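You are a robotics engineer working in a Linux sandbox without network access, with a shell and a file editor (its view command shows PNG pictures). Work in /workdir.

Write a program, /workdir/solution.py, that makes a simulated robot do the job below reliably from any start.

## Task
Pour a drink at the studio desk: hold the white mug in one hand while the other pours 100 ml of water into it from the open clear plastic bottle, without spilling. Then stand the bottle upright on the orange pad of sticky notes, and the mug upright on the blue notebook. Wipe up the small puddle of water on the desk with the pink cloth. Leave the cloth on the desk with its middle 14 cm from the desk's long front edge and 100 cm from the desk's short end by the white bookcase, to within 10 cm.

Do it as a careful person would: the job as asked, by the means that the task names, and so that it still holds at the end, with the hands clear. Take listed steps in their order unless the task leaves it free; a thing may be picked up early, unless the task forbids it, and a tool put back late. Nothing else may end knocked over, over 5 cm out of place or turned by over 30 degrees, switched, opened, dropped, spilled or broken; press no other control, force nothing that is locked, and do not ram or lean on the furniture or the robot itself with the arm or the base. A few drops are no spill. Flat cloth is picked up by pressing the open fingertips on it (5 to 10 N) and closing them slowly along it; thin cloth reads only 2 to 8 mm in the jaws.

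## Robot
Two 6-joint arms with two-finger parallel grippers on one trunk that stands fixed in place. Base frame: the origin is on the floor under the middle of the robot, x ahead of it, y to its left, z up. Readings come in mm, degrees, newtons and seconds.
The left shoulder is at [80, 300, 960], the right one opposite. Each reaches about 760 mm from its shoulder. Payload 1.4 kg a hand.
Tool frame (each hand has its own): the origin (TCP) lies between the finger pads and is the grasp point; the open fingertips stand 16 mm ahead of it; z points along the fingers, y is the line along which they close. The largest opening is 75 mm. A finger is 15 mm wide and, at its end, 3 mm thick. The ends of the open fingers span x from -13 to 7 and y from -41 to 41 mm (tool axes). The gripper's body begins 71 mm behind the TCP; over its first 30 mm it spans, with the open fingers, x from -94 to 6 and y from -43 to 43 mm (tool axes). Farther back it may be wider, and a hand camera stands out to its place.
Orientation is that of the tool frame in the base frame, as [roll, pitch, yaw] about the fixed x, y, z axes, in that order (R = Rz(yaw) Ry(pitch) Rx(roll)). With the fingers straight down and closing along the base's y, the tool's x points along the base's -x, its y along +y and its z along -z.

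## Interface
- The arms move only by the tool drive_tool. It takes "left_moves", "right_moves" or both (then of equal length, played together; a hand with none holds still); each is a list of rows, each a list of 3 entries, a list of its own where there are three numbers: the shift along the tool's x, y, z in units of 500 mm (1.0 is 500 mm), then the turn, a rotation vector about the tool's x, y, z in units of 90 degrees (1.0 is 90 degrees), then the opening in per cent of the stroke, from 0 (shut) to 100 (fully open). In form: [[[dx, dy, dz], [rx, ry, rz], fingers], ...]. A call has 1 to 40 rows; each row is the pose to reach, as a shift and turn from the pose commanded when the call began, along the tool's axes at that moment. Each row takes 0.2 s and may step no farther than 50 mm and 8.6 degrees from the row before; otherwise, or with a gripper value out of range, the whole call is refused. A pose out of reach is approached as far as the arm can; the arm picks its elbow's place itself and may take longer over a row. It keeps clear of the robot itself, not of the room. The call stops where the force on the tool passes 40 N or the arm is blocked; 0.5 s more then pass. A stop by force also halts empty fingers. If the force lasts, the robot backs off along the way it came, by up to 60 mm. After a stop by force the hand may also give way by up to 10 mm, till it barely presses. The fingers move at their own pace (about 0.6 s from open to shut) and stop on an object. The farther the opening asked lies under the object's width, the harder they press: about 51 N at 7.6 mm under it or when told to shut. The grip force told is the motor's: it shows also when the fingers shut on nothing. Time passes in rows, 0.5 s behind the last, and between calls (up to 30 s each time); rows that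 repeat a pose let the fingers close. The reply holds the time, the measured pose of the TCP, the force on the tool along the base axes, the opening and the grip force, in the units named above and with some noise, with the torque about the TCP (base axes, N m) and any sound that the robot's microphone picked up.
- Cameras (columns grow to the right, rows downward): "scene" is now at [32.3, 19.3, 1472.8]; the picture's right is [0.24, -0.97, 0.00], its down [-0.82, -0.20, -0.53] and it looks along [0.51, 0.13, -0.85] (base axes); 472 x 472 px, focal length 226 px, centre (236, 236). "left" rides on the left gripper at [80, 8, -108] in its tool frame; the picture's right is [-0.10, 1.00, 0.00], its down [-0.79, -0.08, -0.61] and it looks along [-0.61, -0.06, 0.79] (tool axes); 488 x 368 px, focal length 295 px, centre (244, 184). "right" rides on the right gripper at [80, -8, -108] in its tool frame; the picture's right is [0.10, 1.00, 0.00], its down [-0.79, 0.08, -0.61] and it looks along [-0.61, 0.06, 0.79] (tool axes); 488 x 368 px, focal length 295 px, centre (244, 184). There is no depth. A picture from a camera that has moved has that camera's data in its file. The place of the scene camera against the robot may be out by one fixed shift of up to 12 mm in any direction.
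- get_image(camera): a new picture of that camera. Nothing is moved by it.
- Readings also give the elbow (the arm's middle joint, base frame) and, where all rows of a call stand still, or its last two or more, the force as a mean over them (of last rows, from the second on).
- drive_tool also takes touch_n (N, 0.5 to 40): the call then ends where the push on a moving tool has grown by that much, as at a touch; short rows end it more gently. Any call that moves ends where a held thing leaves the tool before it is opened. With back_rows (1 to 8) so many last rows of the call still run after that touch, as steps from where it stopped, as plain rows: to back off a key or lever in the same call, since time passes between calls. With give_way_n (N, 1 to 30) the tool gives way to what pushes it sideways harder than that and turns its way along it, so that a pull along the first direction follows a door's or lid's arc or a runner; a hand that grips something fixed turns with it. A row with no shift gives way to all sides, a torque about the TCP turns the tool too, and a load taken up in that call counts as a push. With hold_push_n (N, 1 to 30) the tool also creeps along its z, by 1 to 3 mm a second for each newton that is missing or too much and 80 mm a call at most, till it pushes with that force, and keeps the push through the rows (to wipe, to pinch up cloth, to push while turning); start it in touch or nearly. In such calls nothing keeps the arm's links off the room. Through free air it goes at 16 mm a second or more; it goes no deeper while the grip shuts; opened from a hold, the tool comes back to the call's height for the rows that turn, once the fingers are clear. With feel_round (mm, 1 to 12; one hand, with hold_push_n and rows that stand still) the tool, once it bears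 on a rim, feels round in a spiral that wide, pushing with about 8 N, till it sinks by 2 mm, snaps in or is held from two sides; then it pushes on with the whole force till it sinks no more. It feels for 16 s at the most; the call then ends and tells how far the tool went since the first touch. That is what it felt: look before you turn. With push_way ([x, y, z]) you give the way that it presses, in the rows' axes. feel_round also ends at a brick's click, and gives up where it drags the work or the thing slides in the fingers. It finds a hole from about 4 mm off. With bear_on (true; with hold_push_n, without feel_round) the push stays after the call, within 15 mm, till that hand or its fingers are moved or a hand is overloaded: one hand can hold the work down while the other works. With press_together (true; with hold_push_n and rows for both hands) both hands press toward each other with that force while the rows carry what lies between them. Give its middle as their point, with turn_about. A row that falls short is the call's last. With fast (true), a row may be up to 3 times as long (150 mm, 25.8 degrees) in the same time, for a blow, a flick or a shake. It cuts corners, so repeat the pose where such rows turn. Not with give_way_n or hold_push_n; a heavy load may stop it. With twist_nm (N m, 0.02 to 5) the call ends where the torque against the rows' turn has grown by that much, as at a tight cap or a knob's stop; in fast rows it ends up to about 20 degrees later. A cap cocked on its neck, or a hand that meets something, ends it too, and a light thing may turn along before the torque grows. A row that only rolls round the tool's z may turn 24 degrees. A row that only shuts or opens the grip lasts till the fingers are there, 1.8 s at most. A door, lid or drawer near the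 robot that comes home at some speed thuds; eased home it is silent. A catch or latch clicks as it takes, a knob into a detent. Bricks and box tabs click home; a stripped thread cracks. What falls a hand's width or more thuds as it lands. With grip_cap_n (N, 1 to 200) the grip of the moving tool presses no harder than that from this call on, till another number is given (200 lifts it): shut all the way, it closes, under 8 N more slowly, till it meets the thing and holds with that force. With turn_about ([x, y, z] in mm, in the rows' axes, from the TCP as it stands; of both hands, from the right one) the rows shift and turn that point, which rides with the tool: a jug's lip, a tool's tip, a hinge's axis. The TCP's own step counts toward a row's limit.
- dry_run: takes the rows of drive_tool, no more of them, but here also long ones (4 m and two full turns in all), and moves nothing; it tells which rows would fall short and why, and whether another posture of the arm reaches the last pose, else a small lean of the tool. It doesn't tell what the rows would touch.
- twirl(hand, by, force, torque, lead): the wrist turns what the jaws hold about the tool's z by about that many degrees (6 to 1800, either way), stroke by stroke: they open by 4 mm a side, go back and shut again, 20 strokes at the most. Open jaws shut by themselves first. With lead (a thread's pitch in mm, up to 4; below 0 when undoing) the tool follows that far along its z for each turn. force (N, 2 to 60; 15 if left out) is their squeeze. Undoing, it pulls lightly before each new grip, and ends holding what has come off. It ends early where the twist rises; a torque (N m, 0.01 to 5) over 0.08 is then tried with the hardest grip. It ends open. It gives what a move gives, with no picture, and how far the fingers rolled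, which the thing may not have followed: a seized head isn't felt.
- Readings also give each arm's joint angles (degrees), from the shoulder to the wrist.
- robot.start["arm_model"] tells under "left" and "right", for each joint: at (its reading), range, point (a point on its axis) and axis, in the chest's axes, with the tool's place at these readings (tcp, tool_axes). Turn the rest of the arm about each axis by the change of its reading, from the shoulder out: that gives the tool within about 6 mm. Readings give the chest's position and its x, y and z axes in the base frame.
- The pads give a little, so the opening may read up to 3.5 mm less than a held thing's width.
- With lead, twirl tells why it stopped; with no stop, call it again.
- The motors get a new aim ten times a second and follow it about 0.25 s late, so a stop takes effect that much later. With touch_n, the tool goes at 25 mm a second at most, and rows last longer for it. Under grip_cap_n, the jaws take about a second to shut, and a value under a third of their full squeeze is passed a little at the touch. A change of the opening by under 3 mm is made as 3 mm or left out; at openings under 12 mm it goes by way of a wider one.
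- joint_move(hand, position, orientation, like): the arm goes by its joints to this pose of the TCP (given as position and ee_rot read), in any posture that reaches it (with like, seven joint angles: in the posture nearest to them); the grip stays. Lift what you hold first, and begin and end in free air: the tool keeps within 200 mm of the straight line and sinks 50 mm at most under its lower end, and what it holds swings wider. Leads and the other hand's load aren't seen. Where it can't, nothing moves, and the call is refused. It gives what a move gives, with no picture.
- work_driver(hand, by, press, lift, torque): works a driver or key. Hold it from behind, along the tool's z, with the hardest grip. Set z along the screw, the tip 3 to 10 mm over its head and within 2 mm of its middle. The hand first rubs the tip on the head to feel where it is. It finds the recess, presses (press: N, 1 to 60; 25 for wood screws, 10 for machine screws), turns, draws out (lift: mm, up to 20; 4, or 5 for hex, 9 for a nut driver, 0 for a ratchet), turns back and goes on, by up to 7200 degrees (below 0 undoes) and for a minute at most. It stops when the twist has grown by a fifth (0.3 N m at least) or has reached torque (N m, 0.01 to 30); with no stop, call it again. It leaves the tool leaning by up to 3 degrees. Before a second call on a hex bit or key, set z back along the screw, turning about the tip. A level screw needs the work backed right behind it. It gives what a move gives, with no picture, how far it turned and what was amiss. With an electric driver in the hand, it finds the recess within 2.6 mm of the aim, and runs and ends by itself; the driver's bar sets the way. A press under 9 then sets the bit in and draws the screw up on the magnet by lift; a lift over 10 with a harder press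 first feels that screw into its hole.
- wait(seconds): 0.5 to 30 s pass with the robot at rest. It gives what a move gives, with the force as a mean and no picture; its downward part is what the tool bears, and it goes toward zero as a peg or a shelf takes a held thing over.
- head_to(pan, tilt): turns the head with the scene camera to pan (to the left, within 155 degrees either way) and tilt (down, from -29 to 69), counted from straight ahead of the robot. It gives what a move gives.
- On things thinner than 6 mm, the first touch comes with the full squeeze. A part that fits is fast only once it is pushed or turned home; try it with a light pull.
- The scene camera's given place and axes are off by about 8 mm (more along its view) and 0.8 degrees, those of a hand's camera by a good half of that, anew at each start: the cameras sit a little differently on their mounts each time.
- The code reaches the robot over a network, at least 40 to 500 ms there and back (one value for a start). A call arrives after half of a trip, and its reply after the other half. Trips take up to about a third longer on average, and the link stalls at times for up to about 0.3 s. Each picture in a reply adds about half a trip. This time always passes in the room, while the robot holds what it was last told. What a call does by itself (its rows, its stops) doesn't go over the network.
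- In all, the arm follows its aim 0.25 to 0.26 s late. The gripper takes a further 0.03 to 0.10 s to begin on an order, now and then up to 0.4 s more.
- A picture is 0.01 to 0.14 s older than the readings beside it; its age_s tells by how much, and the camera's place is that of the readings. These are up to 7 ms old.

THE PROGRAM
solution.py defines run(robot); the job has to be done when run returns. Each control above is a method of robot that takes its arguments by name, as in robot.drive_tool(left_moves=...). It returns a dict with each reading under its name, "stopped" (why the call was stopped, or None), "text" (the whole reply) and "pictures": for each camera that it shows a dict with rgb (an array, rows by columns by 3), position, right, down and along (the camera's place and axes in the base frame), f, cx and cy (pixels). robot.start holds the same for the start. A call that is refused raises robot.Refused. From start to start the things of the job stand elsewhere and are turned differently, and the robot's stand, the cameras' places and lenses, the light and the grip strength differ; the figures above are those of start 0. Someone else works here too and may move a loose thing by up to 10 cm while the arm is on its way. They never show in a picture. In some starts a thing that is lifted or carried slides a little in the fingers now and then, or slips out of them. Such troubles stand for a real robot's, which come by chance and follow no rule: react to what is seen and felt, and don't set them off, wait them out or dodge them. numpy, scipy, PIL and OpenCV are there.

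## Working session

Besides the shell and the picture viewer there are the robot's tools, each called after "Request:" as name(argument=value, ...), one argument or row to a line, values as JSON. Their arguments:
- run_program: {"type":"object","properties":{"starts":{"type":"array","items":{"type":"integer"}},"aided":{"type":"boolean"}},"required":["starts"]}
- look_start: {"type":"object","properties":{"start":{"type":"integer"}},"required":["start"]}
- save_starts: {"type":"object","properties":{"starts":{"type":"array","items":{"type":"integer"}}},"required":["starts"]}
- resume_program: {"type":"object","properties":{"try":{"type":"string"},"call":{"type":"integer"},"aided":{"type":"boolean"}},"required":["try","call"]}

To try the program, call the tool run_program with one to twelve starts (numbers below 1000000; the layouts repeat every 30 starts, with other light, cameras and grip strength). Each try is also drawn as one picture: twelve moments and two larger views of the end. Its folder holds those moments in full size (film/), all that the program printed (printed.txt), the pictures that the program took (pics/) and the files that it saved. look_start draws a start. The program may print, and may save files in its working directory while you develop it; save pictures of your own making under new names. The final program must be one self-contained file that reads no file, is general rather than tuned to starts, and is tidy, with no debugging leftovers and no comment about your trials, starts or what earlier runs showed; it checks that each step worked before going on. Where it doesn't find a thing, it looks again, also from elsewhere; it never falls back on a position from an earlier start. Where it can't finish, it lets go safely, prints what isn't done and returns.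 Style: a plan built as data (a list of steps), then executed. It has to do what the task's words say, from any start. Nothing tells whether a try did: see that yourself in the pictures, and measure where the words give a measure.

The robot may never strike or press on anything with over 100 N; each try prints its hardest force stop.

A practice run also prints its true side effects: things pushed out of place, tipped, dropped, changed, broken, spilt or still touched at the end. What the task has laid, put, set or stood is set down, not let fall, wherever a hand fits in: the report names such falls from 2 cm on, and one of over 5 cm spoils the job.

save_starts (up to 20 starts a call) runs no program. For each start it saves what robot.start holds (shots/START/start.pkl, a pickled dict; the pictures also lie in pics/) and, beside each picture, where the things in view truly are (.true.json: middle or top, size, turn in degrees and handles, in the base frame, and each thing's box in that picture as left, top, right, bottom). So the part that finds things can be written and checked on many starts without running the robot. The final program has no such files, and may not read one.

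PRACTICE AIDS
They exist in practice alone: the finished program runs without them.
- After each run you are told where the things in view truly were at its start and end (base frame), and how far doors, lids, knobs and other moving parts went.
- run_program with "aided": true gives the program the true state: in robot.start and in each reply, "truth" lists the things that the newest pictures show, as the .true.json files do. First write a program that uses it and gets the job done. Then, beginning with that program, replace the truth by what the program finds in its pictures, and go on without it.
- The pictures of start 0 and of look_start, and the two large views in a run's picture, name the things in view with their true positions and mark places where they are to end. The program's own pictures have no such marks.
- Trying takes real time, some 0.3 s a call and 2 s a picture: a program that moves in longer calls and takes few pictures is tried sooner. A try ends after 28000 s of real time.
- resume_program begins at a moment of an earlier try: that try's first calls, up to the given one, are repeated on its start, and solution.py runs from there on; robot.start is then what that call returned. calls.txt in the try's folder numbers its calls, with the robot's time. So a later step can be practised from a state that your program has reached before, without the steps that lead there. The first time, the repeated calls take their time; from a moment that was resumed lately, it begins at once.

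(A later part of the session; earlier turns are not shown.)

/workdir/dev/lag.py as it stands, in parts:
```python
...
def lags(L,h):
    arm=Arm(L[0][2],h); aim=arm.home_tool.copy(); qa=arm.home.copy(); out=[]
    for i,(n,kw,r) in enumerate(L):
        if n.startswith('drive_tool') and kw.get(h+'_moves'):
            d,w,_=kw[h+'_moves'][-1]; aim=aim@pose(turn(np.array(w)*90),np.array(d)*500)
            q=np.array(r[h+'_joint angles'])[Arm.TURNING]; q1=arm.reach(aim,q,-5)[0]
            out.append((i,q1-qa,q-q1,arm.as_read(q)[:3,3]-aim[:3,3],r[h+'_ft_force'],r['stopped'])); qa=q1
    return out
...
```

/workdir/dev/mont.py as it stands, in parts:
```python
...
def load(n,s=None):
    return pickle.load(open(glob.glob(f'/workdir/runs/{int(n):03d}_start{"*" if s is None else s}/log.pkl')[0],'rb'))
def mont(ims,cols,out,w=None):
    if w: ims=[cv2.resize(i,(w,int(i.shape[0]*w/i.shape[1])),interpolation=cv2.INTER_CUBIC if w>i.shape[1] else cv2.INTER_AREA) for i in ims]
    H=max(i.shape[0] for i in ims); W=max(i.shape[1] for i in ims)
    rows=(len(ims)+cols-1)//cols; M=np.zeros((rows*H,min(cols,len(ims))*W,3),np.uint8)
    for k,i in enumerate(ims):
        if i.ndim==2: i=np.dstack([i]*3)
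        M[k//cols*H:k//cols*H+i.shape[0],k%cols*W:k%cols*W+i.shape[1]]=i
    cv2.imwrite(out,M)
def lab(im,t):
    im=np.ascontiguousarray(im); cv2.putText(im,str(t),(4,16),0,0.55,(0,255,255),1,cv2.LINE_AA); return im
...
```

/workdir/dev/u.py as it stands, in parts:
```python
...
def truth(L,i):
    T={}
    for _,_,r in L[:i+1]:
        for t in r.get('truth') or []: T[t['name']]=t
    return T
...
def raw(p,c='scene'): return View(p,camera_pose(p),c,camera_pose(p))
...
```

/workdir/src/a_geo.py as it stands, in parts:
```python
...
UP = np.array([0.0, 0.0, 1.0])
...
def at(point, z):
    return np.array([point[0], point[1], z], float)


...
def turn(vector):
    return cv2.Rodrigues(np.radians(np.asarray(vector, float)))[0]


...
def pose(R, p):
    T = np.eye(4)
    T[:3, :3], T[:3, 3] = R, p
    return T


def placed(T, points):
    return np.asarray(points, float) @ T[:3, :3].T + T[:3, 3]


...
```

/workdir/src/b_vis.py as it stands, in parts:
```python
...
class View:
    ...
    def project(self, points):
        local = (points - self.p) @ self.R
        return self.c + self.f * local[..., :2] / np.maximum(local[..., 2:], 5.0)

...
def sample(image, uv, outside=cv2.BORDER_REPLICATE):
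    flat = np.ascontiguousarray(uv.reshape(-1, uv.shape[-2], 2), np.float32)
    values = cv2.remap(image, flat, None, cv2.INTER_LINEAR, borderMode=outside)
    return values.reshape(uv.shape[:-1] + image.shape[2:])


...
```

```bash
cd /workdir; cat src/c_rig.py src/d_job.py src/z_tap.py; cat dev/u.py
```

```text
# ---------------------------------------------------------------- the robot

HANDS = ("left", "right")


class Rig:
    """Moves and pictures in true poses, with the errors of the arms taken out as far as they are known."""

    def __init__(self, robot):
        self.robot, self.reply = robot, robot.start
        self.arms = {hand: Arm(robot.start, hand) for hand in HANDS}
        self.head = Head()
        self.opening = dict.fromkeys(HANDS, 100.0)
        self.given_mounts = {}
        for hand in HANDS:
            R = Rot.from_euler("xyz", self.reply[hand + "_ee_rot"], degrees=True).as_matrix()
            self.given_mounts[hand] = np.linalg.inv(pose(R, self.reply[hand + "_position"])) @ camera_pose(self.reply["pictures"][hand])
        self.mounts = dict(self.given_mounts)

    def call(self, name, **arguments):
        try:
            reply = getattr(self.robot, name)(**arguments)
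        except self.robot.Refused as refusal:
            raise Trouble(f"{name} was refused: {refusal}") from refusal
        if "left_joint angles" in reply:
            self.reply = reply
        return reply

    def joints(self, hand):
        return np.array(self.reply[hand + "_joint angles"])[Arm.TURNING]

    def tool(self, hand):
        return self.arms[hand].tool(self.joints(hand))

    def width(self, hand):
        return self.reply[hand + "_width"]

    def wait(self, seconds):
        self.call("wait", seconds=seconds)

    def picture(self, camera):
        return self.call("get_image", camera=camera)["pictures"][camera]

    def view_of(self, picture, camera):
        given = camera_pose(picture)
        if camera == "scene":
            return View(picture, self.head.chain(given, self.head.error)[0], camera, given)
        arm = self.arms[camera]
        joints = arm.reach(given @ np.linalg.inv(self.given_mounts[camera]), self.joints(camera), -5, np.zeros(9))[0]
        view = View(picture, arm.tool(joints) @ self.mounts[camera], camera, joints)
        view.hide_hand(arm.tool(joints), self.width(camera))
        return view

    def look(self, camera):
        return self.view_of(self.picture(camera), camera)

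    def follow(self, hand, path, speed=200.0, eased=True, still=0, **options):
        """Drive through a list of joint readings; tells why the arm stopped early, if it did."""
        arm = self.arms[hand]
        path = np.vstack([self.joints(hand), path])
        poses = [arm.as_read(joints) for joints in path]
        way = np.cumsum([0] + [max(np.max(np.multiply(apart(A, B), (1, 5.8))), 1e-6) for A, B in zip(poses, poses[1:])])
        count = int(np.clip(np.ceil(way[-1] * (np.pi / 2 if eased else 1) / (0.2 * speed)), 1, 40 - still))
        shares = np.arange(1, count + 1) / count
        rows = []
        for mark in way[-1] * ((1 - np.cos(np.pi * shares)) / 2 if eased else shares):
            step = np.linalg.inv(poses[0]) @ arm.as_read(np.array([np.interp(mark, way, column) for column in path.T]))
            rows.append([(step[:3, 3] / 500).tolist(), (turn_of(step[:3, :3]) / 90).tolist(), self.opening[hand]])
        return self.call("drive_tool", **{hand + "_moves": rows + rows[-1:] * still}, **options)["stopped"]

    def through(self, hand, poses, **options):
        """Drive the tool on straight lines through a list of poses."""
        path, last = [self.joints(hand)], self.tool(hand)
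        for goal in poses:
            count = int(1 + max(np.divide(apart(last, goal), (25, 5))))
            for share in np.arange(1, count + 1) / count:
                path.append(self.arms[hand].reach(between(last, goal, share), path[-1])[0])
            last = goal
        return self.follow(hand, path[1:], **options)

    def move(self, hand, *poses, **options):
        stopped = self.through(hand, poses, **options)
        if stopped:
            raise Trouble(f"the {hand} arm stopped: {stopped}")

    def settle(self, hand, goal, within=1.5, **options):
        """Move to a pose and make up for what the soft joints leave undone."""
        for _ in range(3):
            self.move(hand, goal, **options)
            if max(np.multiply(apart(self.tool(hand), goal), (1, 2))) < within:
                break

    def swing(self, hand, goal, **options):
        """Go to a pose by turning all joints evenly."""
        start = self.joints(hand)
        stopped = self.follow(hand, np.linspace(start, self.arms[hand].reach(goal, start)[0], 13)[1:], **options)
        if stopped:
            raise Trouble(f"the {hand} arm stopped: {stopped}")

    def fingers(self, hand, *widths, **options):
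        """Open or close the fingers through a list of widths, one a row."""
        rows = [[[0, 0, 0], [0, 0, 0], float(np.clip(100 * width / STROKE, 0, 100))] for width in widths]
        self.opening[hand] = rows[-1][2]
        self.call("drive_tool", **{hand + "_moves": rows}, **options)


# ---------------------------------------------------------------- the job

RIM_GRIP = np.array([6.0, 37.0, 9.0])
BOTTLE_GRIP_HEIGHT, BOTTLE_GRIP_DEPTH = 108.0, 4.0
CARRY = 32.0


class Job:
    def __init__(self, robot):
        self.rig = Rig(robot)
        self.survey = Survey({**self.rig.arms, "scene": self.rig.head})
        self.axes = {}
        self.handle = np.zeros(len(HANDLE_WAYS))
        self.held = {}

    # ------------------------------------------------------------ looking

    def doubt(self, camera):
        if camera == "scene":
            return Doubt(2, 1)
        known = sum(seen.camera == camera for seen in self.survey.sightings)
        return Doubt(12, 4) if known == 0 else Doubt(6, 3) if known < 3 else Doubt(4, 2)

    def sight(self, view, name, reach, near=None):
        """Look for a thing standing on the desk, and take it into the survey."""
        thing = THINGS[name]
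        level = DESK_Z + thing.origin
        fit = thing.find(view, at(self.survey.place(name) if near is None else near, level), reach, self.doubt(view.camera))
        keep("sight", name=name, fit=tuple(fit), T=pose(view.R, view.p), camera=view.camera)
        if fit.score < thing.least:
            note("no", name, view.camera, fit.score)
            return False
        spot = self.survey.spot_of.get(name)
        evidence = handle_evidence(view, fit.centre) if name == "mug" else 0
        self.survey.add(name, view, fit.centre, fit.axes[:, 2], level, 30.0 if view.camera == "scene" else thing.lean)
        moved = self.survey.spot_of[name] != spot
        if name == "mug":
            self.handle = evidence + (0 if moved else self.handle)
        self.axes[name] = fit.axes
        note(name, view.camera, fit.score, fit.centre - self.survey.place(name), lean_of(fit.axes[:, 2]), self.survey.place(name)[:2], "NEW" * moved)
        return True

    def look_round(self):
        for hand, way in (("left", 25), ("right", -35)):
            self.rig.swing(hand, pose(pointing(way), self.rig.arms[hand].foot + 300 * toward(way) + 1000 * UP))
        self.rig.call("head_to", pan=0, tilt=45)
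        picture = self.rig.picture("scene")
        for name in THINGS:
            if not self.sight(self.rig.view_of(picture, "scene"), name, 450, WORK_AREA):
                raise Trouble(f"the {name} was not found")

    def lookout(self, hand, name, aside=0.0):
        """A pose high over the desk from which the hand's camera sees a thing."""
        foot, place = self.rig.arms[hand].foot, at(self.survey.place(name), 0)
        way = bearing(place - foot)
        back = max(90 if name == "mug" else 170, length(place - foot) - 430)
        pitch = 80 if name == "mug" else 60
        return pose(pointing(way + aside, pitch), at(place - back * toward(way + aside), 1010))

    def learn_hand(self, hand, name):
        """Find the fingers against their camera, and the arm's errors from a few looks at a thing."""
        rig = self.rig
        pictures = [rig.picture(hand)]
        for aside in (-25, 25, 0):
            rig.swing(hand, self.lookout(hand, name, aside))
            pictures.append(rig.picture(hand))
        shift, score = fit_fingers([View(picture, camera_pose(picture), hand, None) for picture in pictures], rig.given_mounts[hand])
        note("fingers", hand, shift, score)
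        rig.mounts[hand] = shifted(rig.given_mounts[hand], -shift)
        for picture in pictures[1:]:
            for other in (name, "mug" if name == "bottle" else "bottle"):
                self.sight(rig.view_of(picture, hand), other, 120 if other == name else 30)
        note("error", rig.arms[hand].error)

    # ------------------------------------------------------------ mug

    def rim_grasp(self):
        """The steepest reachable pinch on the mug's rim, clear of its handle."""
        arm, rim = self.rig.arms["left"], self.survey.place("mug")
        handle = HANDLE_WAYS[np.argmax(self.handle)]
        walls = bearing(rim - arm.foot) + np.array(sorted(range(30, 200, 10), key=lambda side: abs(side - 145)))
        for pitch in range(90, 30, -5):
            for wall in walls[np.abs(wrapped(walls - handle)) >= 50]:
                grasp = self.rim_pose(wall, pitch)
                if arm.can_reach(shifted(grasp, 15 * UP)):
                    return wall, pitch
        raise Trouble("the mug is out of reach")

    def rim_pose(self, wall, pitch):
        return pose(pointing(wall - 90, pitch), self.survey.place("mug") + pointing(wall - 90) @ RIM_GRIP)

    def take_mug(self):
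        rig = self.rig
        wall, pitch = self.rim_grasp()
        note("grasp", wall, pitch, HANDLE_WAYS[np.argmax(self.handle)], true("mug")["yaw"] % 360)
        rig.swing("left", shifted(backed(self.rim_pose(wall, pitch), 40), 70 * UP))
        self.sight(rig.look("left"), "mug", 120)
        for _ in range(4):
            wall, pitch = self.rim_grasp()
            rig.settle("left", backed(self.rim_pose(wall, pitch), 45), 3)
            self.sight(rig.look("left"), "mug", 120)
            if apart(rig.tool("left"), backed(self.rim_pose(wall, pitch), 45))[0] < 6:
                break
        grasp = self.rim_pose(wall, pitch)
        rig.move("left", grasp, speed=80)
        note("at", wall, pitch, rig.tool("left")[:3, 3] - grasp[:3, 3], rig.reply["left_ft_force"])
        rig.look("left")
        rig.fingers("left", 60, 45, 30, 22, 15, 0, 0, 0)
        note("shut", rig.width("left"), rig.reply["left_grip_force"], rig.reply["left_ft_force"])
        self.held["left"] = np.linalg.inv(grasp) @ pose(np.eye(3), self.survey.place("mug"))
        self.check_held("left", "mug")
        rig.move("left", shifted(rig.tool("left"), CARRY * UP - 15 * toward(bearing(grasp[:3, 3] - rig.arms["left"].foot))), speed=80)
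        self.check_held("left", "mug")
        note(true("mug"))
        self.survey.forget("mug")

    def check_held(self, hand, name):
        view = self.rig.look(hand)
        tool = self.rig.arms[hand].tool(view.reading)
        T = tool @ self.held[hand]
        fit = THINGS[name].refine(view, T[:3, 3], T[:3, 2], 6, 5)
        keep("sight", name=name, fit=tuple(fit), T=pose(view.R, view.p), camera=hand)
        new = np.linalg.inv(tool) @ pose(upright(fit.axes[:, 2]).T @ upright(T[:3, 2]) @ T[:3, :3], fit.centre)
        note("held", name, fit.score, new[:3, 3], new[:3, 2] * 57.3, "lean", lean_of(fit.axes[:, 2]), "w", self.rig.width(hand))
        if name == "mug":
            self.held[hand] = new

    def mug_at(self, foot, heading):
        """The left tool's pose that holds the mug upright with its foot at a place."""
        held = self.held["left"]
        R = upright(pointing(heading) @ held[:3, 2]) @ pointing(heading)
        return pose(R, foot + MUG_H * UP - R @ held[:3, 3])

    # ------------------------------------------------------------ bottle

    def bottle_pose(self, heading, pitch, back=0.0, up=0.0):
        R = pointing(heading, pitch)
        return pose(R, self.survey.place("bottle") + (BOTTLE_GRIP_HEIGHT + up) * UP + BOTTLE_GRIP_DEPTH * R[:, 2] - back * toward(heading))

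    def take_bottle(self):
        rig = self.rig
        for pitch, back, up in ((25, 130, 40), (10, 100, 0), (10, 62, 0), (10, 62, 0)):
            heading = bearing(self.survey.place("bottle") - rig.arms["right"].foot)
            rig.settle("right", self.bottle_pose(heading, pitch, back, up), 3 if back > 70 else 1.5)
            self.sight(rig.look("right"), "bottle", 120)
        grasp = self.bottle_pose(heading, 10)
        rig.move("right", grasp, speed=70)
        note("at", rig.tool("right")[:3, 3] - grasp[:3, 3], rig.reply["right_ft_force"])
        self.held["right"] = np.linalg.inv(rig.tool("right")) @ pose(turn(heading * UP), self.survey.place("bottle"))
        self.check_held("right", "bottle")
        rig.fingers("right", *[0] * 8, grip_cap_n=30)
        note("shut", rig.width("right"), rig.reply["right_grip_force"], rig.reply["right_ft_force"])
        self.check_held("right", "bottle")
        rig.move("right", shifted(rig.tool("right"), CARRY * UP), speed=80)
        self.check_held("right", "bottle")
        note(true("water bottle"))
        self.survey.forget("bottle")

    def tipped(self, lip, heading, tilt):
        """The right tool's pose that tips the bottle to the left of a heading, with its lip at a place."""
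        spin = 25 * min(1, tilt / 70)
        R = turn(heading * UP) @ turn([-tilt, 0, 0]) @ turn([0, 0, spin])
        return pose(R, lip - R @ (BOTTLE_H * UP + 12 * toward(90 - spin))) @ np.linalg.inv(self.held["right"])


def run(robot):
    job = Job(robot)
    rig = job.rig
    job.look_round()
    park = rig.tool("right")
    job.learn_hand("right", "bottle")
    rig.swing("right", park)
    job.learn_hand("left", "mug")
    job.take_mug()
    rig.move("left", job.mug_at(at(job.survey.place("notebook"), DESK_Z + 42), 30), speed=130)
    job.check_held("left", "mug")
    rig.swing("right", job.lookout("right", "bottle"))
    job.take_bottle()
    spot, heading = np.array([440.0, 80, DESK_Z + 35]), 35
    side = toward(heading + 90)
    rim = spot + MUG_H * UP
    rig.move("right", job.tipped(at(spot - 190 * side, DESK_Z + CARRY + BOTTLE_H), heading, 0), speed=130)
    rig.settle("left", job.mug_at(spot, heading), speed=130)
    job.check_held("left", "mug")
    rig.look("scene")
    rig.move("right", *[job.tipped(rim - np.interp(t, (0, 65), (190, 70)) * side + np.interp(t, (0, 30, 65), (115, 100, 45)) * UP, heading, t)
                        for t in np.linspace(5, 65, 13)], speed=130)
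    rig.look("scene"); rig.look("left")
    rig.settle("right", job.tipped(rim - 12 * side + 32 * UP, heading, 72), speed=80)
    for k in range(17):
        T = rig.tool("right") @ job.held["right"]
        view = rig.look("left")
        keep("pour", T=pose(view.R, view.p), bottle=T, mug=rig.tool("left") @ job.held["left"])
        if k % 4 == 0:
            rig.look("scene"); rig.look("right")
        note("tilt", lean_of(T[:3, 2]), placed(T, (0, 12, BOTTLE_H)) - rim, true("water bottle").get("tilt"), rig.reply["clock"], rig.reply.get("sounds"))
        rig.follow("right", [rig.joints("right") + [0, 0, 0, 0, 0, (2 if k < 3 else 1) * np.sign(rig.joints("right")[5])]], speed=30)
        rig.wait(1.0)
    rig.look("left")
    rig.move("right", job.tipped(rim - 12 * side + 34 * UP, heading, 70), speed=80)
    rig.move("right", job.tipped(rim - 70 * side + 45 * UP, heading, 65), speed=80)
    rig.look("left"); rig.look("scene")
    rig.move("right", *[job.tipped(rim - np.interp(t, (0, 65), (190, 70)) * side + np.interp(t, (0, 30, 65), (115, 100, 45)) * UP, heading, t)
                        for t in np.linspace(60, 0, 13)], speed=130)
    job.check_held("right", "bottle"); job.check_held("left", "mug"); rig.look("scene")
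    print(rig.reply["text"])


# ---- dev only
import pickle, time, traceback
np.set_printoptions(precision=1, suppress=True, linewidth=200)
class Tap:
    def __init__(s, robot):
        s.rb = robot; s.start = robot.start; s.Refused = robot.Refused; s.log = [('start', None, robot.start)]; s.notes = []
    def __getattr__(s, name):
        def f(**kw):
            r = getattr(s.rb, name)(**kw); s.log.append((name, kw, r)); return r
        return f
TAP = None
def note(*a):
    print(len(TAP.log) - 1, *[round(float(x), 2) if isinstance(x, (float, np.floating)) else x for x in a])
def keep(tag, **kw): TAP.notes.append((len(TAP.log) - 1, tag, pickle.loads(pickle.dumps(kw))))
def true(name):
    for _, _, r in TAP.log[::-1]:
        for t in r.get('truth') or []:
            if t['name'] == name: return t
_run = run
def run(robot):
    global TAP
    TAP = Tap(robot)
    try: _run(TAP)
    except Exception: traceback.print_exc(file=__import__('sys').stdout)
    finally:
        pickle.dump(TAP.log, open('log.pkl', 'wb')); pickle.dump(TAP.notes, open('notes.pkl', 'wb'))
import sys,json,time,pickle,glob; sys.path.insert(0,'/workdir/dev')
from mont import load,mont,lab,rect
for _f in sorted(glob.glob('/workdir/src/[a-y]_*.py')): exec(compile(open(_f).read(),_f,'exec'))
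np.set_printoptions(precision=1, suppress=True, linewidth=200)
def truth(L,i):
    T={}
    for _,_,r in L[:i+1]:
        for t in r.get('truth') or []: T[t['name']]=t
    return T
def shot(s):
    T={}
    for c in ['left','right','scene']:
        for t in json.load(open(f'/workdir/shots/{s}/pics/000_{c}.true.json'))['things']: T[t['name']]=t
    return pickle.load(open(f'/workdir/shots/{s}/start.pkl','rb')),T
def raw(p,c='scene'): return View(p,camera_pose(p),c,camera_pose(p))
def mug_axis(t): return at(t['centre'], 0) - 19 * toward(t['yaw'])
def dots(im,v,P,k,col=(0,0,255),r=16):
    for u in np.clip(v.project(np.asarray(P,float)),-1e4,1e4): cv2.circle(im,tuple(np.round(((u+.5)*k-.5)*16).astype(int)),r,col,-1,cv2.LINE_AA,4)
def show(im,v,shape,R,c,k,col=(0,0,255)):
    for P,*_ in shape.parts: dots(im,v,P@R.T+c,k,col)
def show_fit(im,v,name,fit,k):
    th=THINGS[name]; show(im,v,th.shape if hasattr(th,'shape') else th.outline(seen_from(v,fit.centre,fit.axes[:,2])),fit.axes,fit.centre,k)
def big(v,k): return cv2.resize(v.rgb[:,:,::-1],None,fx=k,fy=k,interpolation=cv2.INTER_CUBIC)
def crop(im,u,k,w,h):
    M=np.float32([[1,0,w/2-u[0]*k],[0,1,h/2-u[1]*k]]); return cv2.warpAffine(im,np.round(M),(w,h))
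```

```bash
cd /workdir; ls runs runs/006* ; ls dev; cat dev/mont.py dev/sf.py dev/lag.py; cat runs/006*/printed.txt | cut -c1-260 | head -90
```

```text
runs:
003_start0
004_start1
004_start11
004_start20
004_start23
004_start5
004_start7
005_start20
005_start5
005_start7
006_start0

runs/006_start0:
calls.txt
film
film.png
log.pkl
notes.pkl
pics
printed.txt
solution.py
base.py
cal1.py
cal2.py
cal3.py
cal4.py
e1.py
e2.py
e3.py
lag.py
mont.py
sf.py
t.py
ts.py
u.py
vis.py
import sys,pickle,cv2,numpy as np,glob
def load(n,s=None):
    return pickle.load(open(glob.glob(f'/workdir/runs/{int(n):03d}_start{"*" if s is None else s}/log.pkl')[0],'rb'))
def mont(ims,cols,out,w=None):
    if w: ims=[cv2.resize(i,(w,int(i.shape[0]*w/i.shape[1])),interpolation=cv2.INTER_CUBIC if w>i.shape[1] else cv2.INTER_AREA) for i in ims]
    H=max(i.shape[0] for i in ims); W=max(i.shape[1] for i in ims)
    rows=(len(ims)+cols-1)//cols; M=np.zeros((rows*H,min(cols,len(ims))*W,3),np.uint8)
    for k,i in enumerate(ims):
        if i.ndim==2: i=np.dstack([i]*3)
        M[k//cols*H:k//cols*H+i.shape[0],k%cols*W:k%cols*W+i.shape[1]]=i
    cv2.imwrite(out,M)
def lab(im,t):
    im=np.ascontiguousarray(im); cv2.putText(im,str(t),(4,16),0,0.55,(0,255,255),1,cv2.LINE_AA); return im
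if __name__=='__main__':
    L=load(*sys.argv[1].split('.')); cams=sys.argv[2].split(','); cols=int(sys.argv[3]); w=int(sys.argv[4])
    sel=eval(sys.argv[5]) if len(sys.argv)>5 else range(1,len(L))
    ims=[]
    for i in sel:
        if i>=len(L): break
        n,kw,r=L[i]
        for c,p in (r.get('pictures') or {}).items():
            if c in cams: ims.append(lab(p['rgb'][:,:,::-1].copy(),f'{i} {n.split(":")[-1]}'))
    print(len(ims)); mont(ims,cols,'/workdir/v/m.png',w or None)
def camT(p):
    T=np.eye(4); T[:3,:3]=np.array([p['right'],p['down'],p['along']]).T; T[:3,3]=p['position']; return T
def proj(p,P,T=None):
    T=camT(p) if T is None else T
    c=(np.atleast_2d(P)-T[:3,3])@T[:3,:3]
    return np.c_[p['cx']+p['f']*c[:,0]/c[:,2],p['cy']+p['f']*c[:,1]/c[:,2]],c[:,2]
def circ(c,r,z,n=48):
    a=np.linspace(0,2*np.pi,n); return np.c_[c[0]+r*np.cos(a),c[1]+r*np.sin(a),np.full(n,z)]
def rect(t,z):
    a=np.radians(t['yaw']); u=np.array([np.cos(a),np.sin(a)]); v=np.array([-u[1],u[0]]); c=np.array(t['centre'][:2])
    return np.array([[*(c+u*t['size'][0]/2*i+v*t['size'][1]/2*j),z] for i,j in [(1,1),(1,-1),(-1,-1),(-1,1),(1,1)]])
def draw(im,p,P,k=1,col=(0,0,255),T=None):
    uv,d=proj(p,P,T)
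    if (d>5).all(): cv2.polylines(im,[np.round(uv*k*16-8).astype(np.int32)],False,col,1,cv2.LINE_AA,4)
def up(p,k): return cv2.resize(p['rgb'][:,:,::-1],None,fx=k,fy=k,interpolation=cv2.INTER_CUBIC)
def mugaxis(t):
    a=np.radians(t['yaw']); return np.array(t['centre'][:2])-19*np.array([np.cos(a),np.sin(a)])
exec(open('/workdir/dev/u.py').read())
run=sys.argv[1].split('.'); L=load(*run); N=pickle.load(open(glob.glob(f'/workdir/runs/{int(run[0]):03d}_start{run[1] if len(run)>1 else "*"}/notes.pkl')[0],'rb'))
sel=eval(sys.argv[2]); ims=[]
for i,tag,d in N:
    if tag=='sight' and i in sel and L[i][0]=='get_image':
        v=View(L[i][2]['pictures'][d['camera']],d['T'],d['camera'],None); im=big(v,1.5); f=Fit(*d['fit']); show_fit(im,v,d['name'],f,1.5); ims.append(lab(im,f"{i} {d['name']} {f.score:.2f}"))
mont(ims,3,'/workdir/v/m.png',int(sys.argv[3]) if len(sys.argv)>3 else 488)
exec(open('/workdir/dev/u.py').read())
def lags(L,h):
    arm=Arm(L[0][2],h); aim=arm.home_tool.copy(); qa=arm.home.copy(); out=[]
    for i,(n,kw,r) in enumerate(L):
        if n.startswith('drive_tool') and kw.get(h+'_moves'):
            d,w,_=kw[h+'_moves'][-1]; aim=aim@pose(turn(np.array(w)*90),np.array(d)*500)
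            q=np.array(r[h+'_joint angles'])[Arm.TURNING]; q1=arm.reach(aim,q,-5)[0]
            out.append((i,q1-qa,q-q1,arm.as_read(q)[:3,3]-aim[:3,3],r[h+'_ft_force'],r['stopped'])); qa=q1
    return out
if __name__=='__main__':
  for h in sys.argv[2].split(','):
    print(h)
    for o in lags(load(*sys.argv[1].split('.')),h)[:int(sys.argv[3])]: print(*o[:5],o[5] or '')
4 mug scene 0.96 [-0.2 -0.   0.2] 1.54 [519.6  92.8] NEW
4 bottle scene 0.82 [ 0.2 -0.  -0.3] 1.23 [539.1 -83.8] NEW
4 pad scene 0.99 [-0.7  0.3  0.9] 0.0 [ 658.9 -260.9] NEW
4 notebook scene 0.84 [ 0.4  0.3 -1. ] 0.0 [307.8 204.5] NEW
11 fingers right [1.2 3.2 7.5] 0.55
11 bottle right 0.69 [ -2.8 -11.4 -13.2] 6.06 [550.7 -90.6] 
11 mug right 0.91 [16.3 -3.   9.6] 2.03 [527.2  88.2] 
11 bottle right 0.83 [ 4.1  2.2 -8.9] 3.1 [543.8 -89.9] 
11 no mug right 0.39
11 bottle right 0.66 [ 0.8  1.5 -3.8] 1.85 [545.4 -88.7] 
11 mug right 0.59 [-2.9  0.5  1.1] 1.04 [527.1  89.1] 
11 error [ 0.5 -0.7 -0.1 -0.9 -0.4 -5.2 -5.2  0.4 -1.9]
19 fingers left [-4.5  4.6  6.2] 0.47
19 mug left 1.06 [-3.4  4.1  1.1] 2.36 [530.3  91.2] 
19 bottle left 0.49 [-5.9 -1.5 -9.4] 1.61 [548.4 -89.2] 
19 mug left 1.06 [-0.4  2.2  3.9] 0.09 [532.4  90.4] 
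19 bottle left 0.68 [ 5.7 -1.6 -0.6] 3.4 [548.2 -89.2] 
19 mug left 1.05 [0.4 1.7 0.9] 0.66 [532.9  90.9] 
19 bottle left 0.42 [ 4.1 -4.8 -3.2] 2.94 [548.7 -88.6] 
19 error [ 0.3  0.7 -0.1 -2.1  0.9 -0.4 -9.3 -2.5  1.6]
19 grasp 126.17 90 325 324.0
21 mug left 1.06 [2.1 2.  0.7] 0.57 [534.1  91.3] 
25 mug left 0.96 [ 2.1  1.3 -1.1] 0.55 [535.2  91.3] 
26 at 126.23 90 [-0.7 -0.4  1.9] [-11.1, 2.8, -1.2]
28 shut 7.0 51.2 [0.6, 0.3, 0.3]
29 held mug 0.71 [-10.7 -37.4  -6.3] [ -0.5  -1.  -57.3] lean 1.01 w 7.0
31 held mug 0.75 [-10.9 -37.5  -6. ] [ -0.6  -1.2 -57.3] lean 3.55 w 7.0
31 {'name': 'mug', 'centre': [534.0, 94.0, 810.0], 'size': [116.0, 78.0, 95.0], 'yaw': -32.0, 'tilt': 2, 'foot_top_z': [760.0, 859.0], 'handles': [[579.0, 66.0, 816.0]]}
33 held mug 0.71 [-11.  -37.5  -6.2] [ -0.6  -1.4 -57.3] lean 1.06 w 7.0
37 bottle right 0.92 [ 2.3  1.2 -3.6] 1.16 [551.7 -88.3] 
40 bottle right 0.39 [-2.5 -0.5  2.6] 2.91 [594.4 -59.2] NEW
44 bottle right 0.42 [-0.2 -0.   0.2] 0.5 [574.3 -78.6] NEW
48 bottle right 0.64 [ 1.1  0.2 -1.6] 1.14 [563.5 -85.1] NEW
49 at [ 2.   1.4 11.1] [-3.2, -2.2, 1.1]
50 held bottle 0.62 [120.   -1.3   5.6] [-57.    1.   -6.1] lean 2.02 w 75.1
51 shut 59.7 30.7 [-3.5, -0.9, 0.9]
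52 held bottle 0.56 [115.9   0.3  13.3] [-56.5  -0.2  -9.4] lean 1.23 w 59.7
54 held bottle 0.56 [115.3   0.6  15.3] [-56.3  -0.4 -10.5] lean 2.03 w 59.7
54 {'name': 'water bottle', 'centre': [551.0, -90.0, 858.0], 'size': [64.0, 64.0, 213.0], 'yaw': -130.0, 'tilt': 4, 'foot_top_z': [749.0, 967.0]}
58 held mug 0.77 [-10.9 -37.4  -6.2] [ -0.8  -1.6 -57.3] lean 0.43 w 7.0
68 tilt 72.32 [  2.9 -12.3  30.1] 72 101.5 None
71 tilt 73.71 [  2.7 -13.2  28. ] 73 105.1 None
74 tilt 75.54 [  2.5 -13.1  27. ] 75 108.3 None
77 tilt 77.2 [  1.7 -13.4  25.6] 77 111.6 None
82 tilt 78.23 [  1.6 -13.9  24.7] 78 114.4 None
85 tilt 79.26 [  1.1 -14.1  23.8] 79 117.7 None
88 tilt 80.02 [  1.  -15.   22.4] 80 120.5 None
91 tilt 81.23 [  0.2 -14.9  21.4] 81 123.5 None
96 tilt 81.72 [  0.3 -15.3  21. ] 81 126.4 None
99 tilt 82.57 [ -0.2 -15.5  19.3] 82 129.6 None
102 tilt 83.9 [ -0.6 -16.   18.2] 84 132.7 None
105 tilt 84.71 [ -0.4 -16.   18.1] 84 135.6 None
110 tilt 85.42 [ -0.6 -16.3  17.5] 85 138.4 None
113 tilt 86.26 [ -0.5 -16.8  16.8] 86 141.6 None
116 tilt 87.31 [ -1.4 -17.7  14.5] 87 144.5 None
119 tilt 88.34 [ -1.5 -17.8  14.3] 88 147.3 None
124 tilt 89.49 [ -1.1 -19.   13.3] 89 150.3 None
133 held bottle 0.48 [108.7   7.   25.5] [-54.9  -6.2 -15. ] lean 10.38 w 59.7
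134 held mug 0.74 [-10.8 -37.4  -6. ] [ -0.9  -1.7 -57.3] lean 0.63 w 7.0
clock: 164.8
left_position: [412.7, 108.5, 876.2]
left_ee_rot: [-179.4, -1.7, -144.4]
left_ft_force: [-1.5, 0.9, -2.2]
left_wrist_torque: [0.12, 0.13, -0.04]
left_width: 7.0
left_grip_force: 50.5
left_joint angles: [22.4, 36.7, 0.0, 80.0, 63.7, 88.2, 58.0]
left_elbow: [223.9, 231.8, 1172.1]
right_position: [562.6, -82.8, 899.6]
right_ee_rot: [148.0, 79.7, -177.5]
right_ft_force: [-0.3, 0.4, -1.4]
right_wrist_torque: [-0.02, -0.02, 0.05]
right_width: 59.7
right_grip_force: 30.3
right_joint angles: [18.2, 34.0, 0.0, 121.9, -56.8, 73.5, 2.9]
right_elbow: [218.9, -247.9, 1179.0]
right joints allow a turn about the tool's z of: [110.0, -120.0]
chest position: [0.2, 0.0, 960.0]
chest axes: [[1.0, 0.0, -0.0001], [0.0, 1.0, 0.0], [0.0001, 0.0, 1.0]]
head pan, tilt: [0.1, 44.9]
```

View /workdir/start0/pics/000_scene.png

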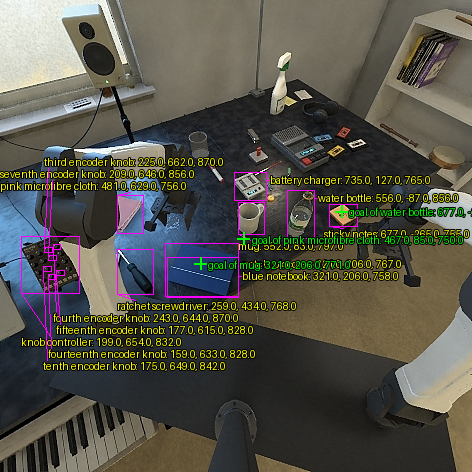

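```bash
cd /workdir; python3 dev/mont.py 6 left,scene,right 4 400 "[58,59,65,66,68,69,70,110,111,112,116,124,128,131,132,135]"; cat runs/006_start0/calls.txt | head -70 | cut -c1-100 | awk 'NR%3==0' | head -30
```

```text
9
3 6.2 s head_to
6 12.8 s drive_tool
9 16.1 s get_image
12 27.0 s drive_tool
15 31.5 s get_image
18 36.7 s drive_tool
21 45.0 s get_image
24 48.6 s drive_tool
27 51.3 s get_image
30 55.8 s drive_tool
33 59.7 s get_image
36 67.1 s drive_tool
39 70.1 s drive_tool
42 73.3 s drive_tool
45 76.4 s drive_tool
48 78.2 s get_image
51 83.9 s drive_tool
54 85.9 s get_image
57 91.5 s drive_tool
60 97.6 s drive_tool
63 99.8 s drive_tool
66 101.6 s get_image
69 103.5 s drive_tool
```

View /workdir/v/m.png

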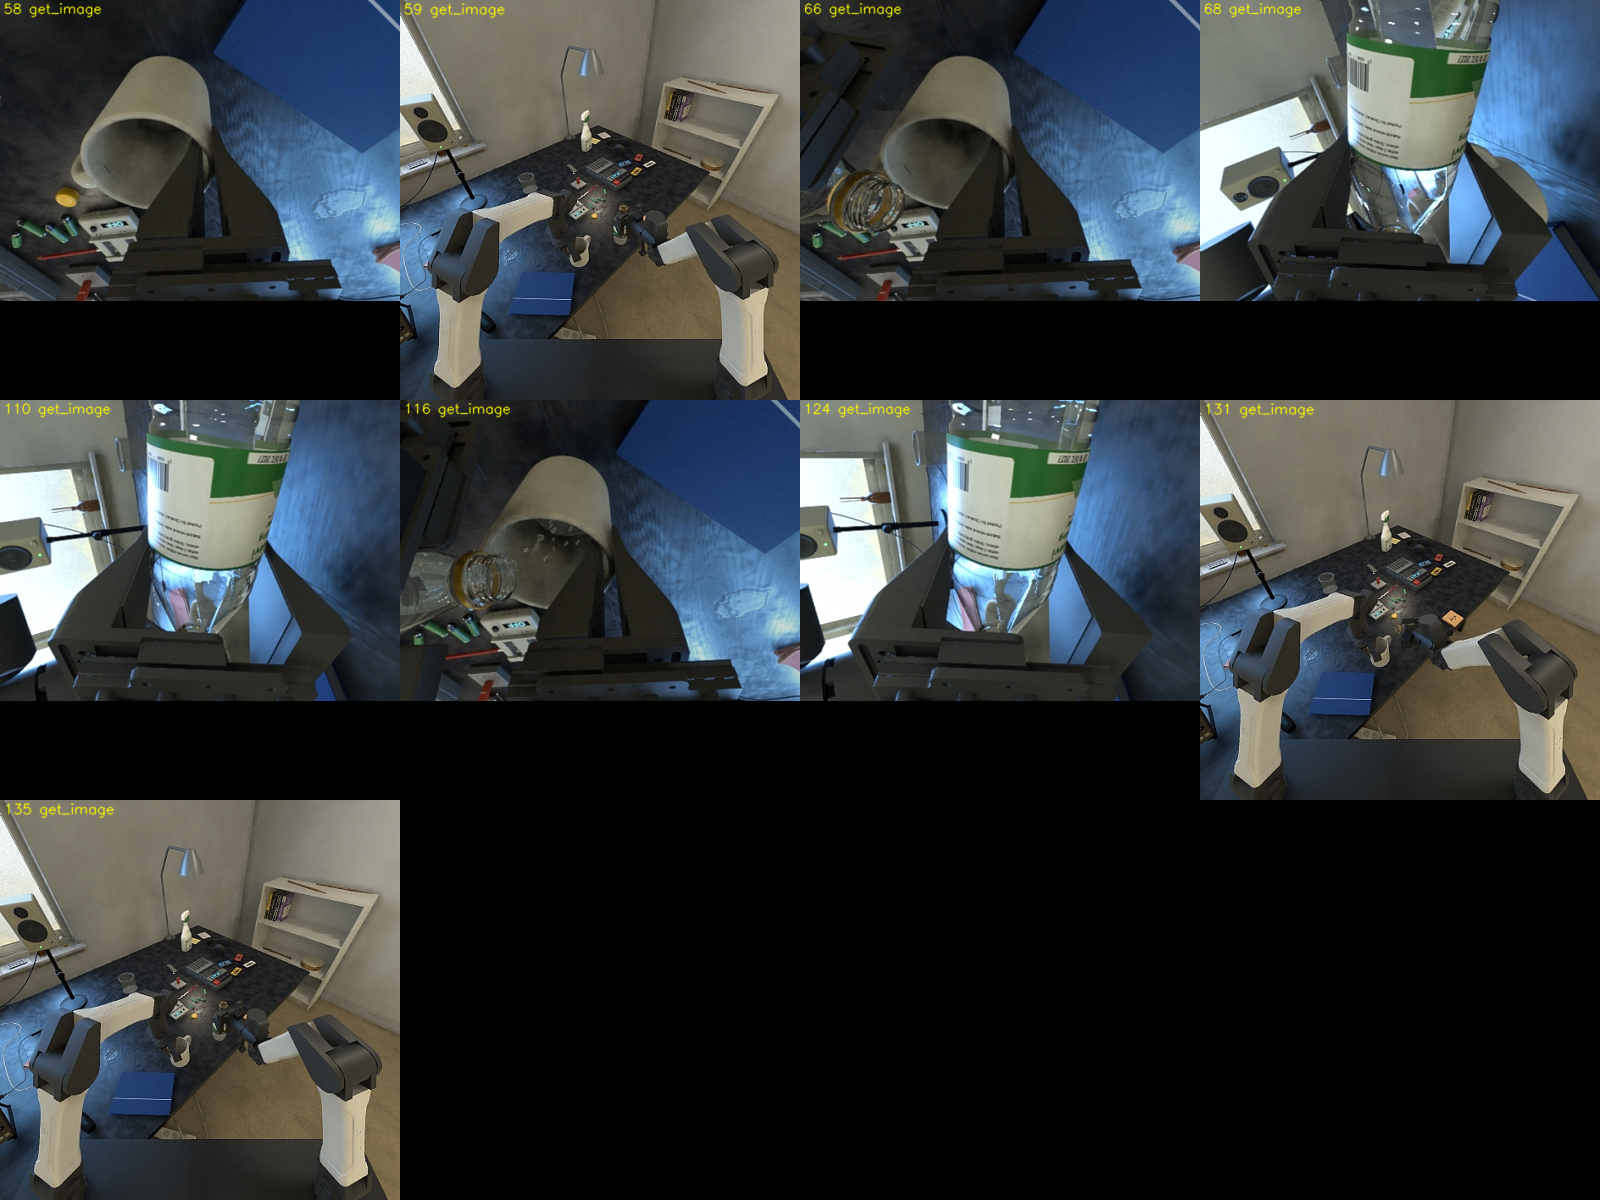

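```bash
cd /workdir; cat > /tmp/f.py <<'E'
exec(open('/workdir/dev/lag.py').read().split("if __name__")[0])
np.set_printoptions(precision=2)
for run in ['4.1','4.5','4.7','4.11','4.20','4.23','5.5','5.7','5.20']:
  L=load(*run.split('.'))
  for h in ('left','right'):
    o=lags(L,h)
    if len(o)<3: continue
    D=np.array([x[1] for x in o]); G=np.array([x[2] for x in o])
    f=[];b=[];s=[]
    for j in range(6):
        m=np.abs(D[:,j])>3
        if m.sum()<3: f.append(np.nan);b.append(np.nan);s.append(np.nan);continue
        A=np.c_[-np.sign(D[m,j]),np.ones(m.sum())]; c=np.linalg.lstsq(A,G[m,j],rcond=None)[0]
        f.append(c[0]);b.append(c[1]);s.append(np.median(np.abs(G[m,j]-A@c)))
    print(run,h,len(o),np.array(f),np.array(b),np.array(s))
E
python3 /tmp/f.py; python3 dev/lag.py 6 right 12 | cut -c1-200
```

```text
4.1 left 11 [0.22 0.59 0.26 0.19  nan 0.19] [-0.02  0.14 -0.09  0.14   nan -0.04] [0.03 0.13 0.13 0.16  nan 0.07]
4.1 right 4 [ nan 0.82 0.42 0.19  nan  nan] [  nan -0.13  0.31  0.05   nan   nan] [ nan 0.04 0.19 0.17  nan  nan]
4.5 left 11 [0.22 0.46 0.4  0.37  nan 0.4 ] [ 0.07 -0.03  0.03 -0.01   nan -0.06] [0.06 0.17 0.25 0.09  nan 0.13]
4.5 right 4 [ nan 0.71 0.41 0.47  nan  nan] [  nan -0.11 -0.12  0.22   nan   nan] [ nan 0.19 0.06 0.07  nan  nan]
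4.7 left 11 [0.25 0.66 0.45 0.26 0.11 0.33] [-0.01  0.06  0.06 -0.05 -0.09  0.04] [0.05 0.07 0.13 0.13 0.11 0.11]
4.7 right 4 [ nan 0.51 0.37 0.54  nan  nan] [  nan -0.09  0.07  0.16   nan   nan] [ nan 0.37 0.18 0.22  nan  nan]
4.11 left 11 [0.24 0.56 0.32 0.18  nan 0.38] [ 0.03 -0.01  0.02  0.08   nan -0.06] [0.08 0.1  0.07 0.04  nan 0.11]
4.11 right 4 [ nan  nan 0.55 0.66  nan  nan] [  nan   nan  0.13 -0.02   nan   nan] [ nan  nan 0.06 0.07  nan  nan]
4.20 left 11 [0.22 0.6  0.39 0.43  nan 0.29] [ 0.04  0.23 -0.15 -0.07   nan  0.01] [0.08 0.16 0.31 0.22  nan 0.06]
4.20 right 4 [ 6.25  1.37 -2.98  2.93   nan   nan] [-5.77 -5.56  9.24  2.27   nan   nan] [0.44 5.11 7.54 3.18  nan  nan]
4.23 left 11 [0.21 0.56 0.33 0.32  nan 0.3 ] [0.04 0.08 0.15 0.01  nan 0.  ] [0.06 0.09 0.17 0.19  nan 0.1 ]
4.23 right 4 [ nan 0.78 0.52 0.27  nan  nan] [  nan -0.06  0.03  0.11   nan   nan] [ nan 0.04 0.2  0.29  nan  nan]
5.5 left 26 [0.16 0.56 0.48 0.43 0.3  0.36] [0.01 0.01 0.04 0.06 0.03 0.01] [0.09 0.09 0.13 0.16 0.18 0.14]
5.5 right 26 [0.12 0.41 0.41 0.35 0.29 0.3 ] [-0.03 -0.05  0.03  0.07 -0.07 -0.05] [0.11 0.13 0.13 0.11 0.08 0.11]
5.7 left 26 [0.24 0.6  0.41 0.33 0.29 0.37] [ 0.    0.    0.12  0.01 -0.06  0.09] [0.05 0.07 0.16 0.14 0.07 0.11]
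5.7 right 26 [0.25 0.49 0.32 0.42 0.38 0.34] [ 0.02  0.05  0.03  0.02 -0.   -0.01] [0.03 0.12 0.27 0.17 0.13 0.09]
5.20 left 26 [0.17 0.56 0.42 0.44 0.3  0.29] [ 0.03  0.04  0.09 -0.14 -0.03  0.09] [0.08 0.13 0.18 0.16 0.15 0.1 ]
5.20 right 26 [0.23 0.57 0.43 0.35 0.33 0.35] [ 0.05  0.06 -0.09  0.08  0.05  0.03] [0.11 0.12 0.26 0.16 0.11 0.12]
right
2 [-35.3 -10.9 -11.7  21.6   0.4   0.2] [ 0.4  0.7  0.7 -0.3  0.1  0.3] [ 0.3  2.4 -6.1] [0.5, 0.3, -3.8] 
6 [ 75.   -7.5   7.8 -24.3  19.9  36.2] [-0.   0.7 -0.4  0.3 -0.3 -0.4] [ 0.4  1.  -2.4] [2.5, 1.8, 1.9] 
8 [-31.4  -0.3   0.7  -0.7 -38.9 -72.4] [ 0.2  0.5 -0.4  0.2  0.4  0.4] [ 0.6  0.3 -1.5] [3.5, 0.8, 1.1] 
10 [15.6 -8.5 10.1 -7.7 18.8 35.8] [-0.2  0.5 -0.3  0.6 -0.4 -0.3] [-0.3 -0.7 -1.7] [-0.2, -0.6, -0.8] 
12 [-59.2  18.  -18.6  33.2   0.2   6.4] [ 0.3 -0.6  0.6 -0.5  0.2 -0.1] [0.1 1.2 0.6] [-3.2, 3.6, -1.5] 
34 [ 56.7 -14.1  15.1 -31.2  -0.6  -1.9] [-0.2  0.4 -0.4  0.6 -0.2 -0.1] [-0.4 -0.9 -0.7] [4.1, 0.9, 2.0] 
35 [  0.6   1.5  50.1 -87.3   0.2   0.2] [ 0.1 -0.6 -0.4  0.8 -0.   0.4] [0.6 1.  4. ] [0.4, -0.8, 2.6] 
36 [-0.2  0.4  0.4 -0.  -0.2 -0.3] [ 0.2 -0.4 -0.4  0.3  0.2  0.4] [1.9 1.5 4.6] [0.2, -0.2, 2.5] 
38 [ -0.1  26.7   2.4 -43.6  -0.4   0.5] [ 0.1 -0.4  0.1  0.8  0.1  0.1] [-0.9 -0.  -0.5] [-1.3, -0.4, 2.7] 
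39 [ 0.2 -0.3 -0.4 -0.4  0.3  0.2] [-0.1 -0.2  0.4  0.4 -0.3 -0.1] [-2.7 -1.1 -2.2] [-0.5, 0.7, 0.1] 
41 [  1.2   7.4 -22.1  14.5   0.3   0.4] [-0.3 -0.6  0.1 -0.1 -0.1 -0.3] [ 1.8 -2.2  5.2] [-4.5, -1.5, 3.9] 
42 [ 0.3  0.5  0.4  0.3 -0.1  0.3] [-0.4 -0.7 -0.2 -0.4 -0.2 -0.4] [ 4.2 -2.1  8.4] [-1.6, -1.6, -1.0] 
```

```bash
cd /workdir; cat > /tmp/p.py <<'E'
exec(open('/workdir/dev/u.py').read())
ims=[]
for s in [1,5,7,11,20,23]:
    L=load(4,s); T=truth(L,len(L)); 
    leaf=[t for n,t in T.items() if 'leaf' in n or 'desk' in n]
    if s==1: print([ (n,t.get('top') or t.get('centre')) for n,t in T.items() if 'leaf' in n or 'desk' in n]); print([(i,n,list((r.get('pictures') or {}))) for i,(n,k,r) in enumerate(L[:14]) if r.get('pictures')])
    top=np.array(leaf[0].get('top') or leaf[0]['centre'],float); D=pose(turn(-45*UP),at(top,750))
    g=np.stack(np.meshgrid(np.arange(-130,130,1.),-np.arange(-130,130,1.)),-1); P=placed(D,np.dstack([g+(-640,165),0*g[...,0]]))
    for i in [3,5,7,9,11]:
        pics=L[i][2].get('pictures') or {}
        if not pics: ims.append(np.zeros((260,260,3),np.uint8)); continue
        c=list(pics)[0]; v=raw(pics[c],c)
        ims.append(lab(sample(v.rgb,v.project(P),cv2.BORDER_CONSTANT)[:,:,::-1].copy(),f'{s} {i} {c}'))
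mont(ims,5,'/workdir/v/m.png',240)
E
python3 /tmp/p.py
```

```text
[('desk side leaf', [785.0, -163.0, 750.0])]
[(0, 'start', ['scene', 'right', 'left']), (3, 'get_image:survey', ['scene']), (5, 'get_image:pud', ['left']), (7, 'get_image:pud', ['left']), (9, 'get_image:pud', ['left']), (11, 'get_image:cloth', ['left']), (13, 'get_image:mug', ['left'])]
```

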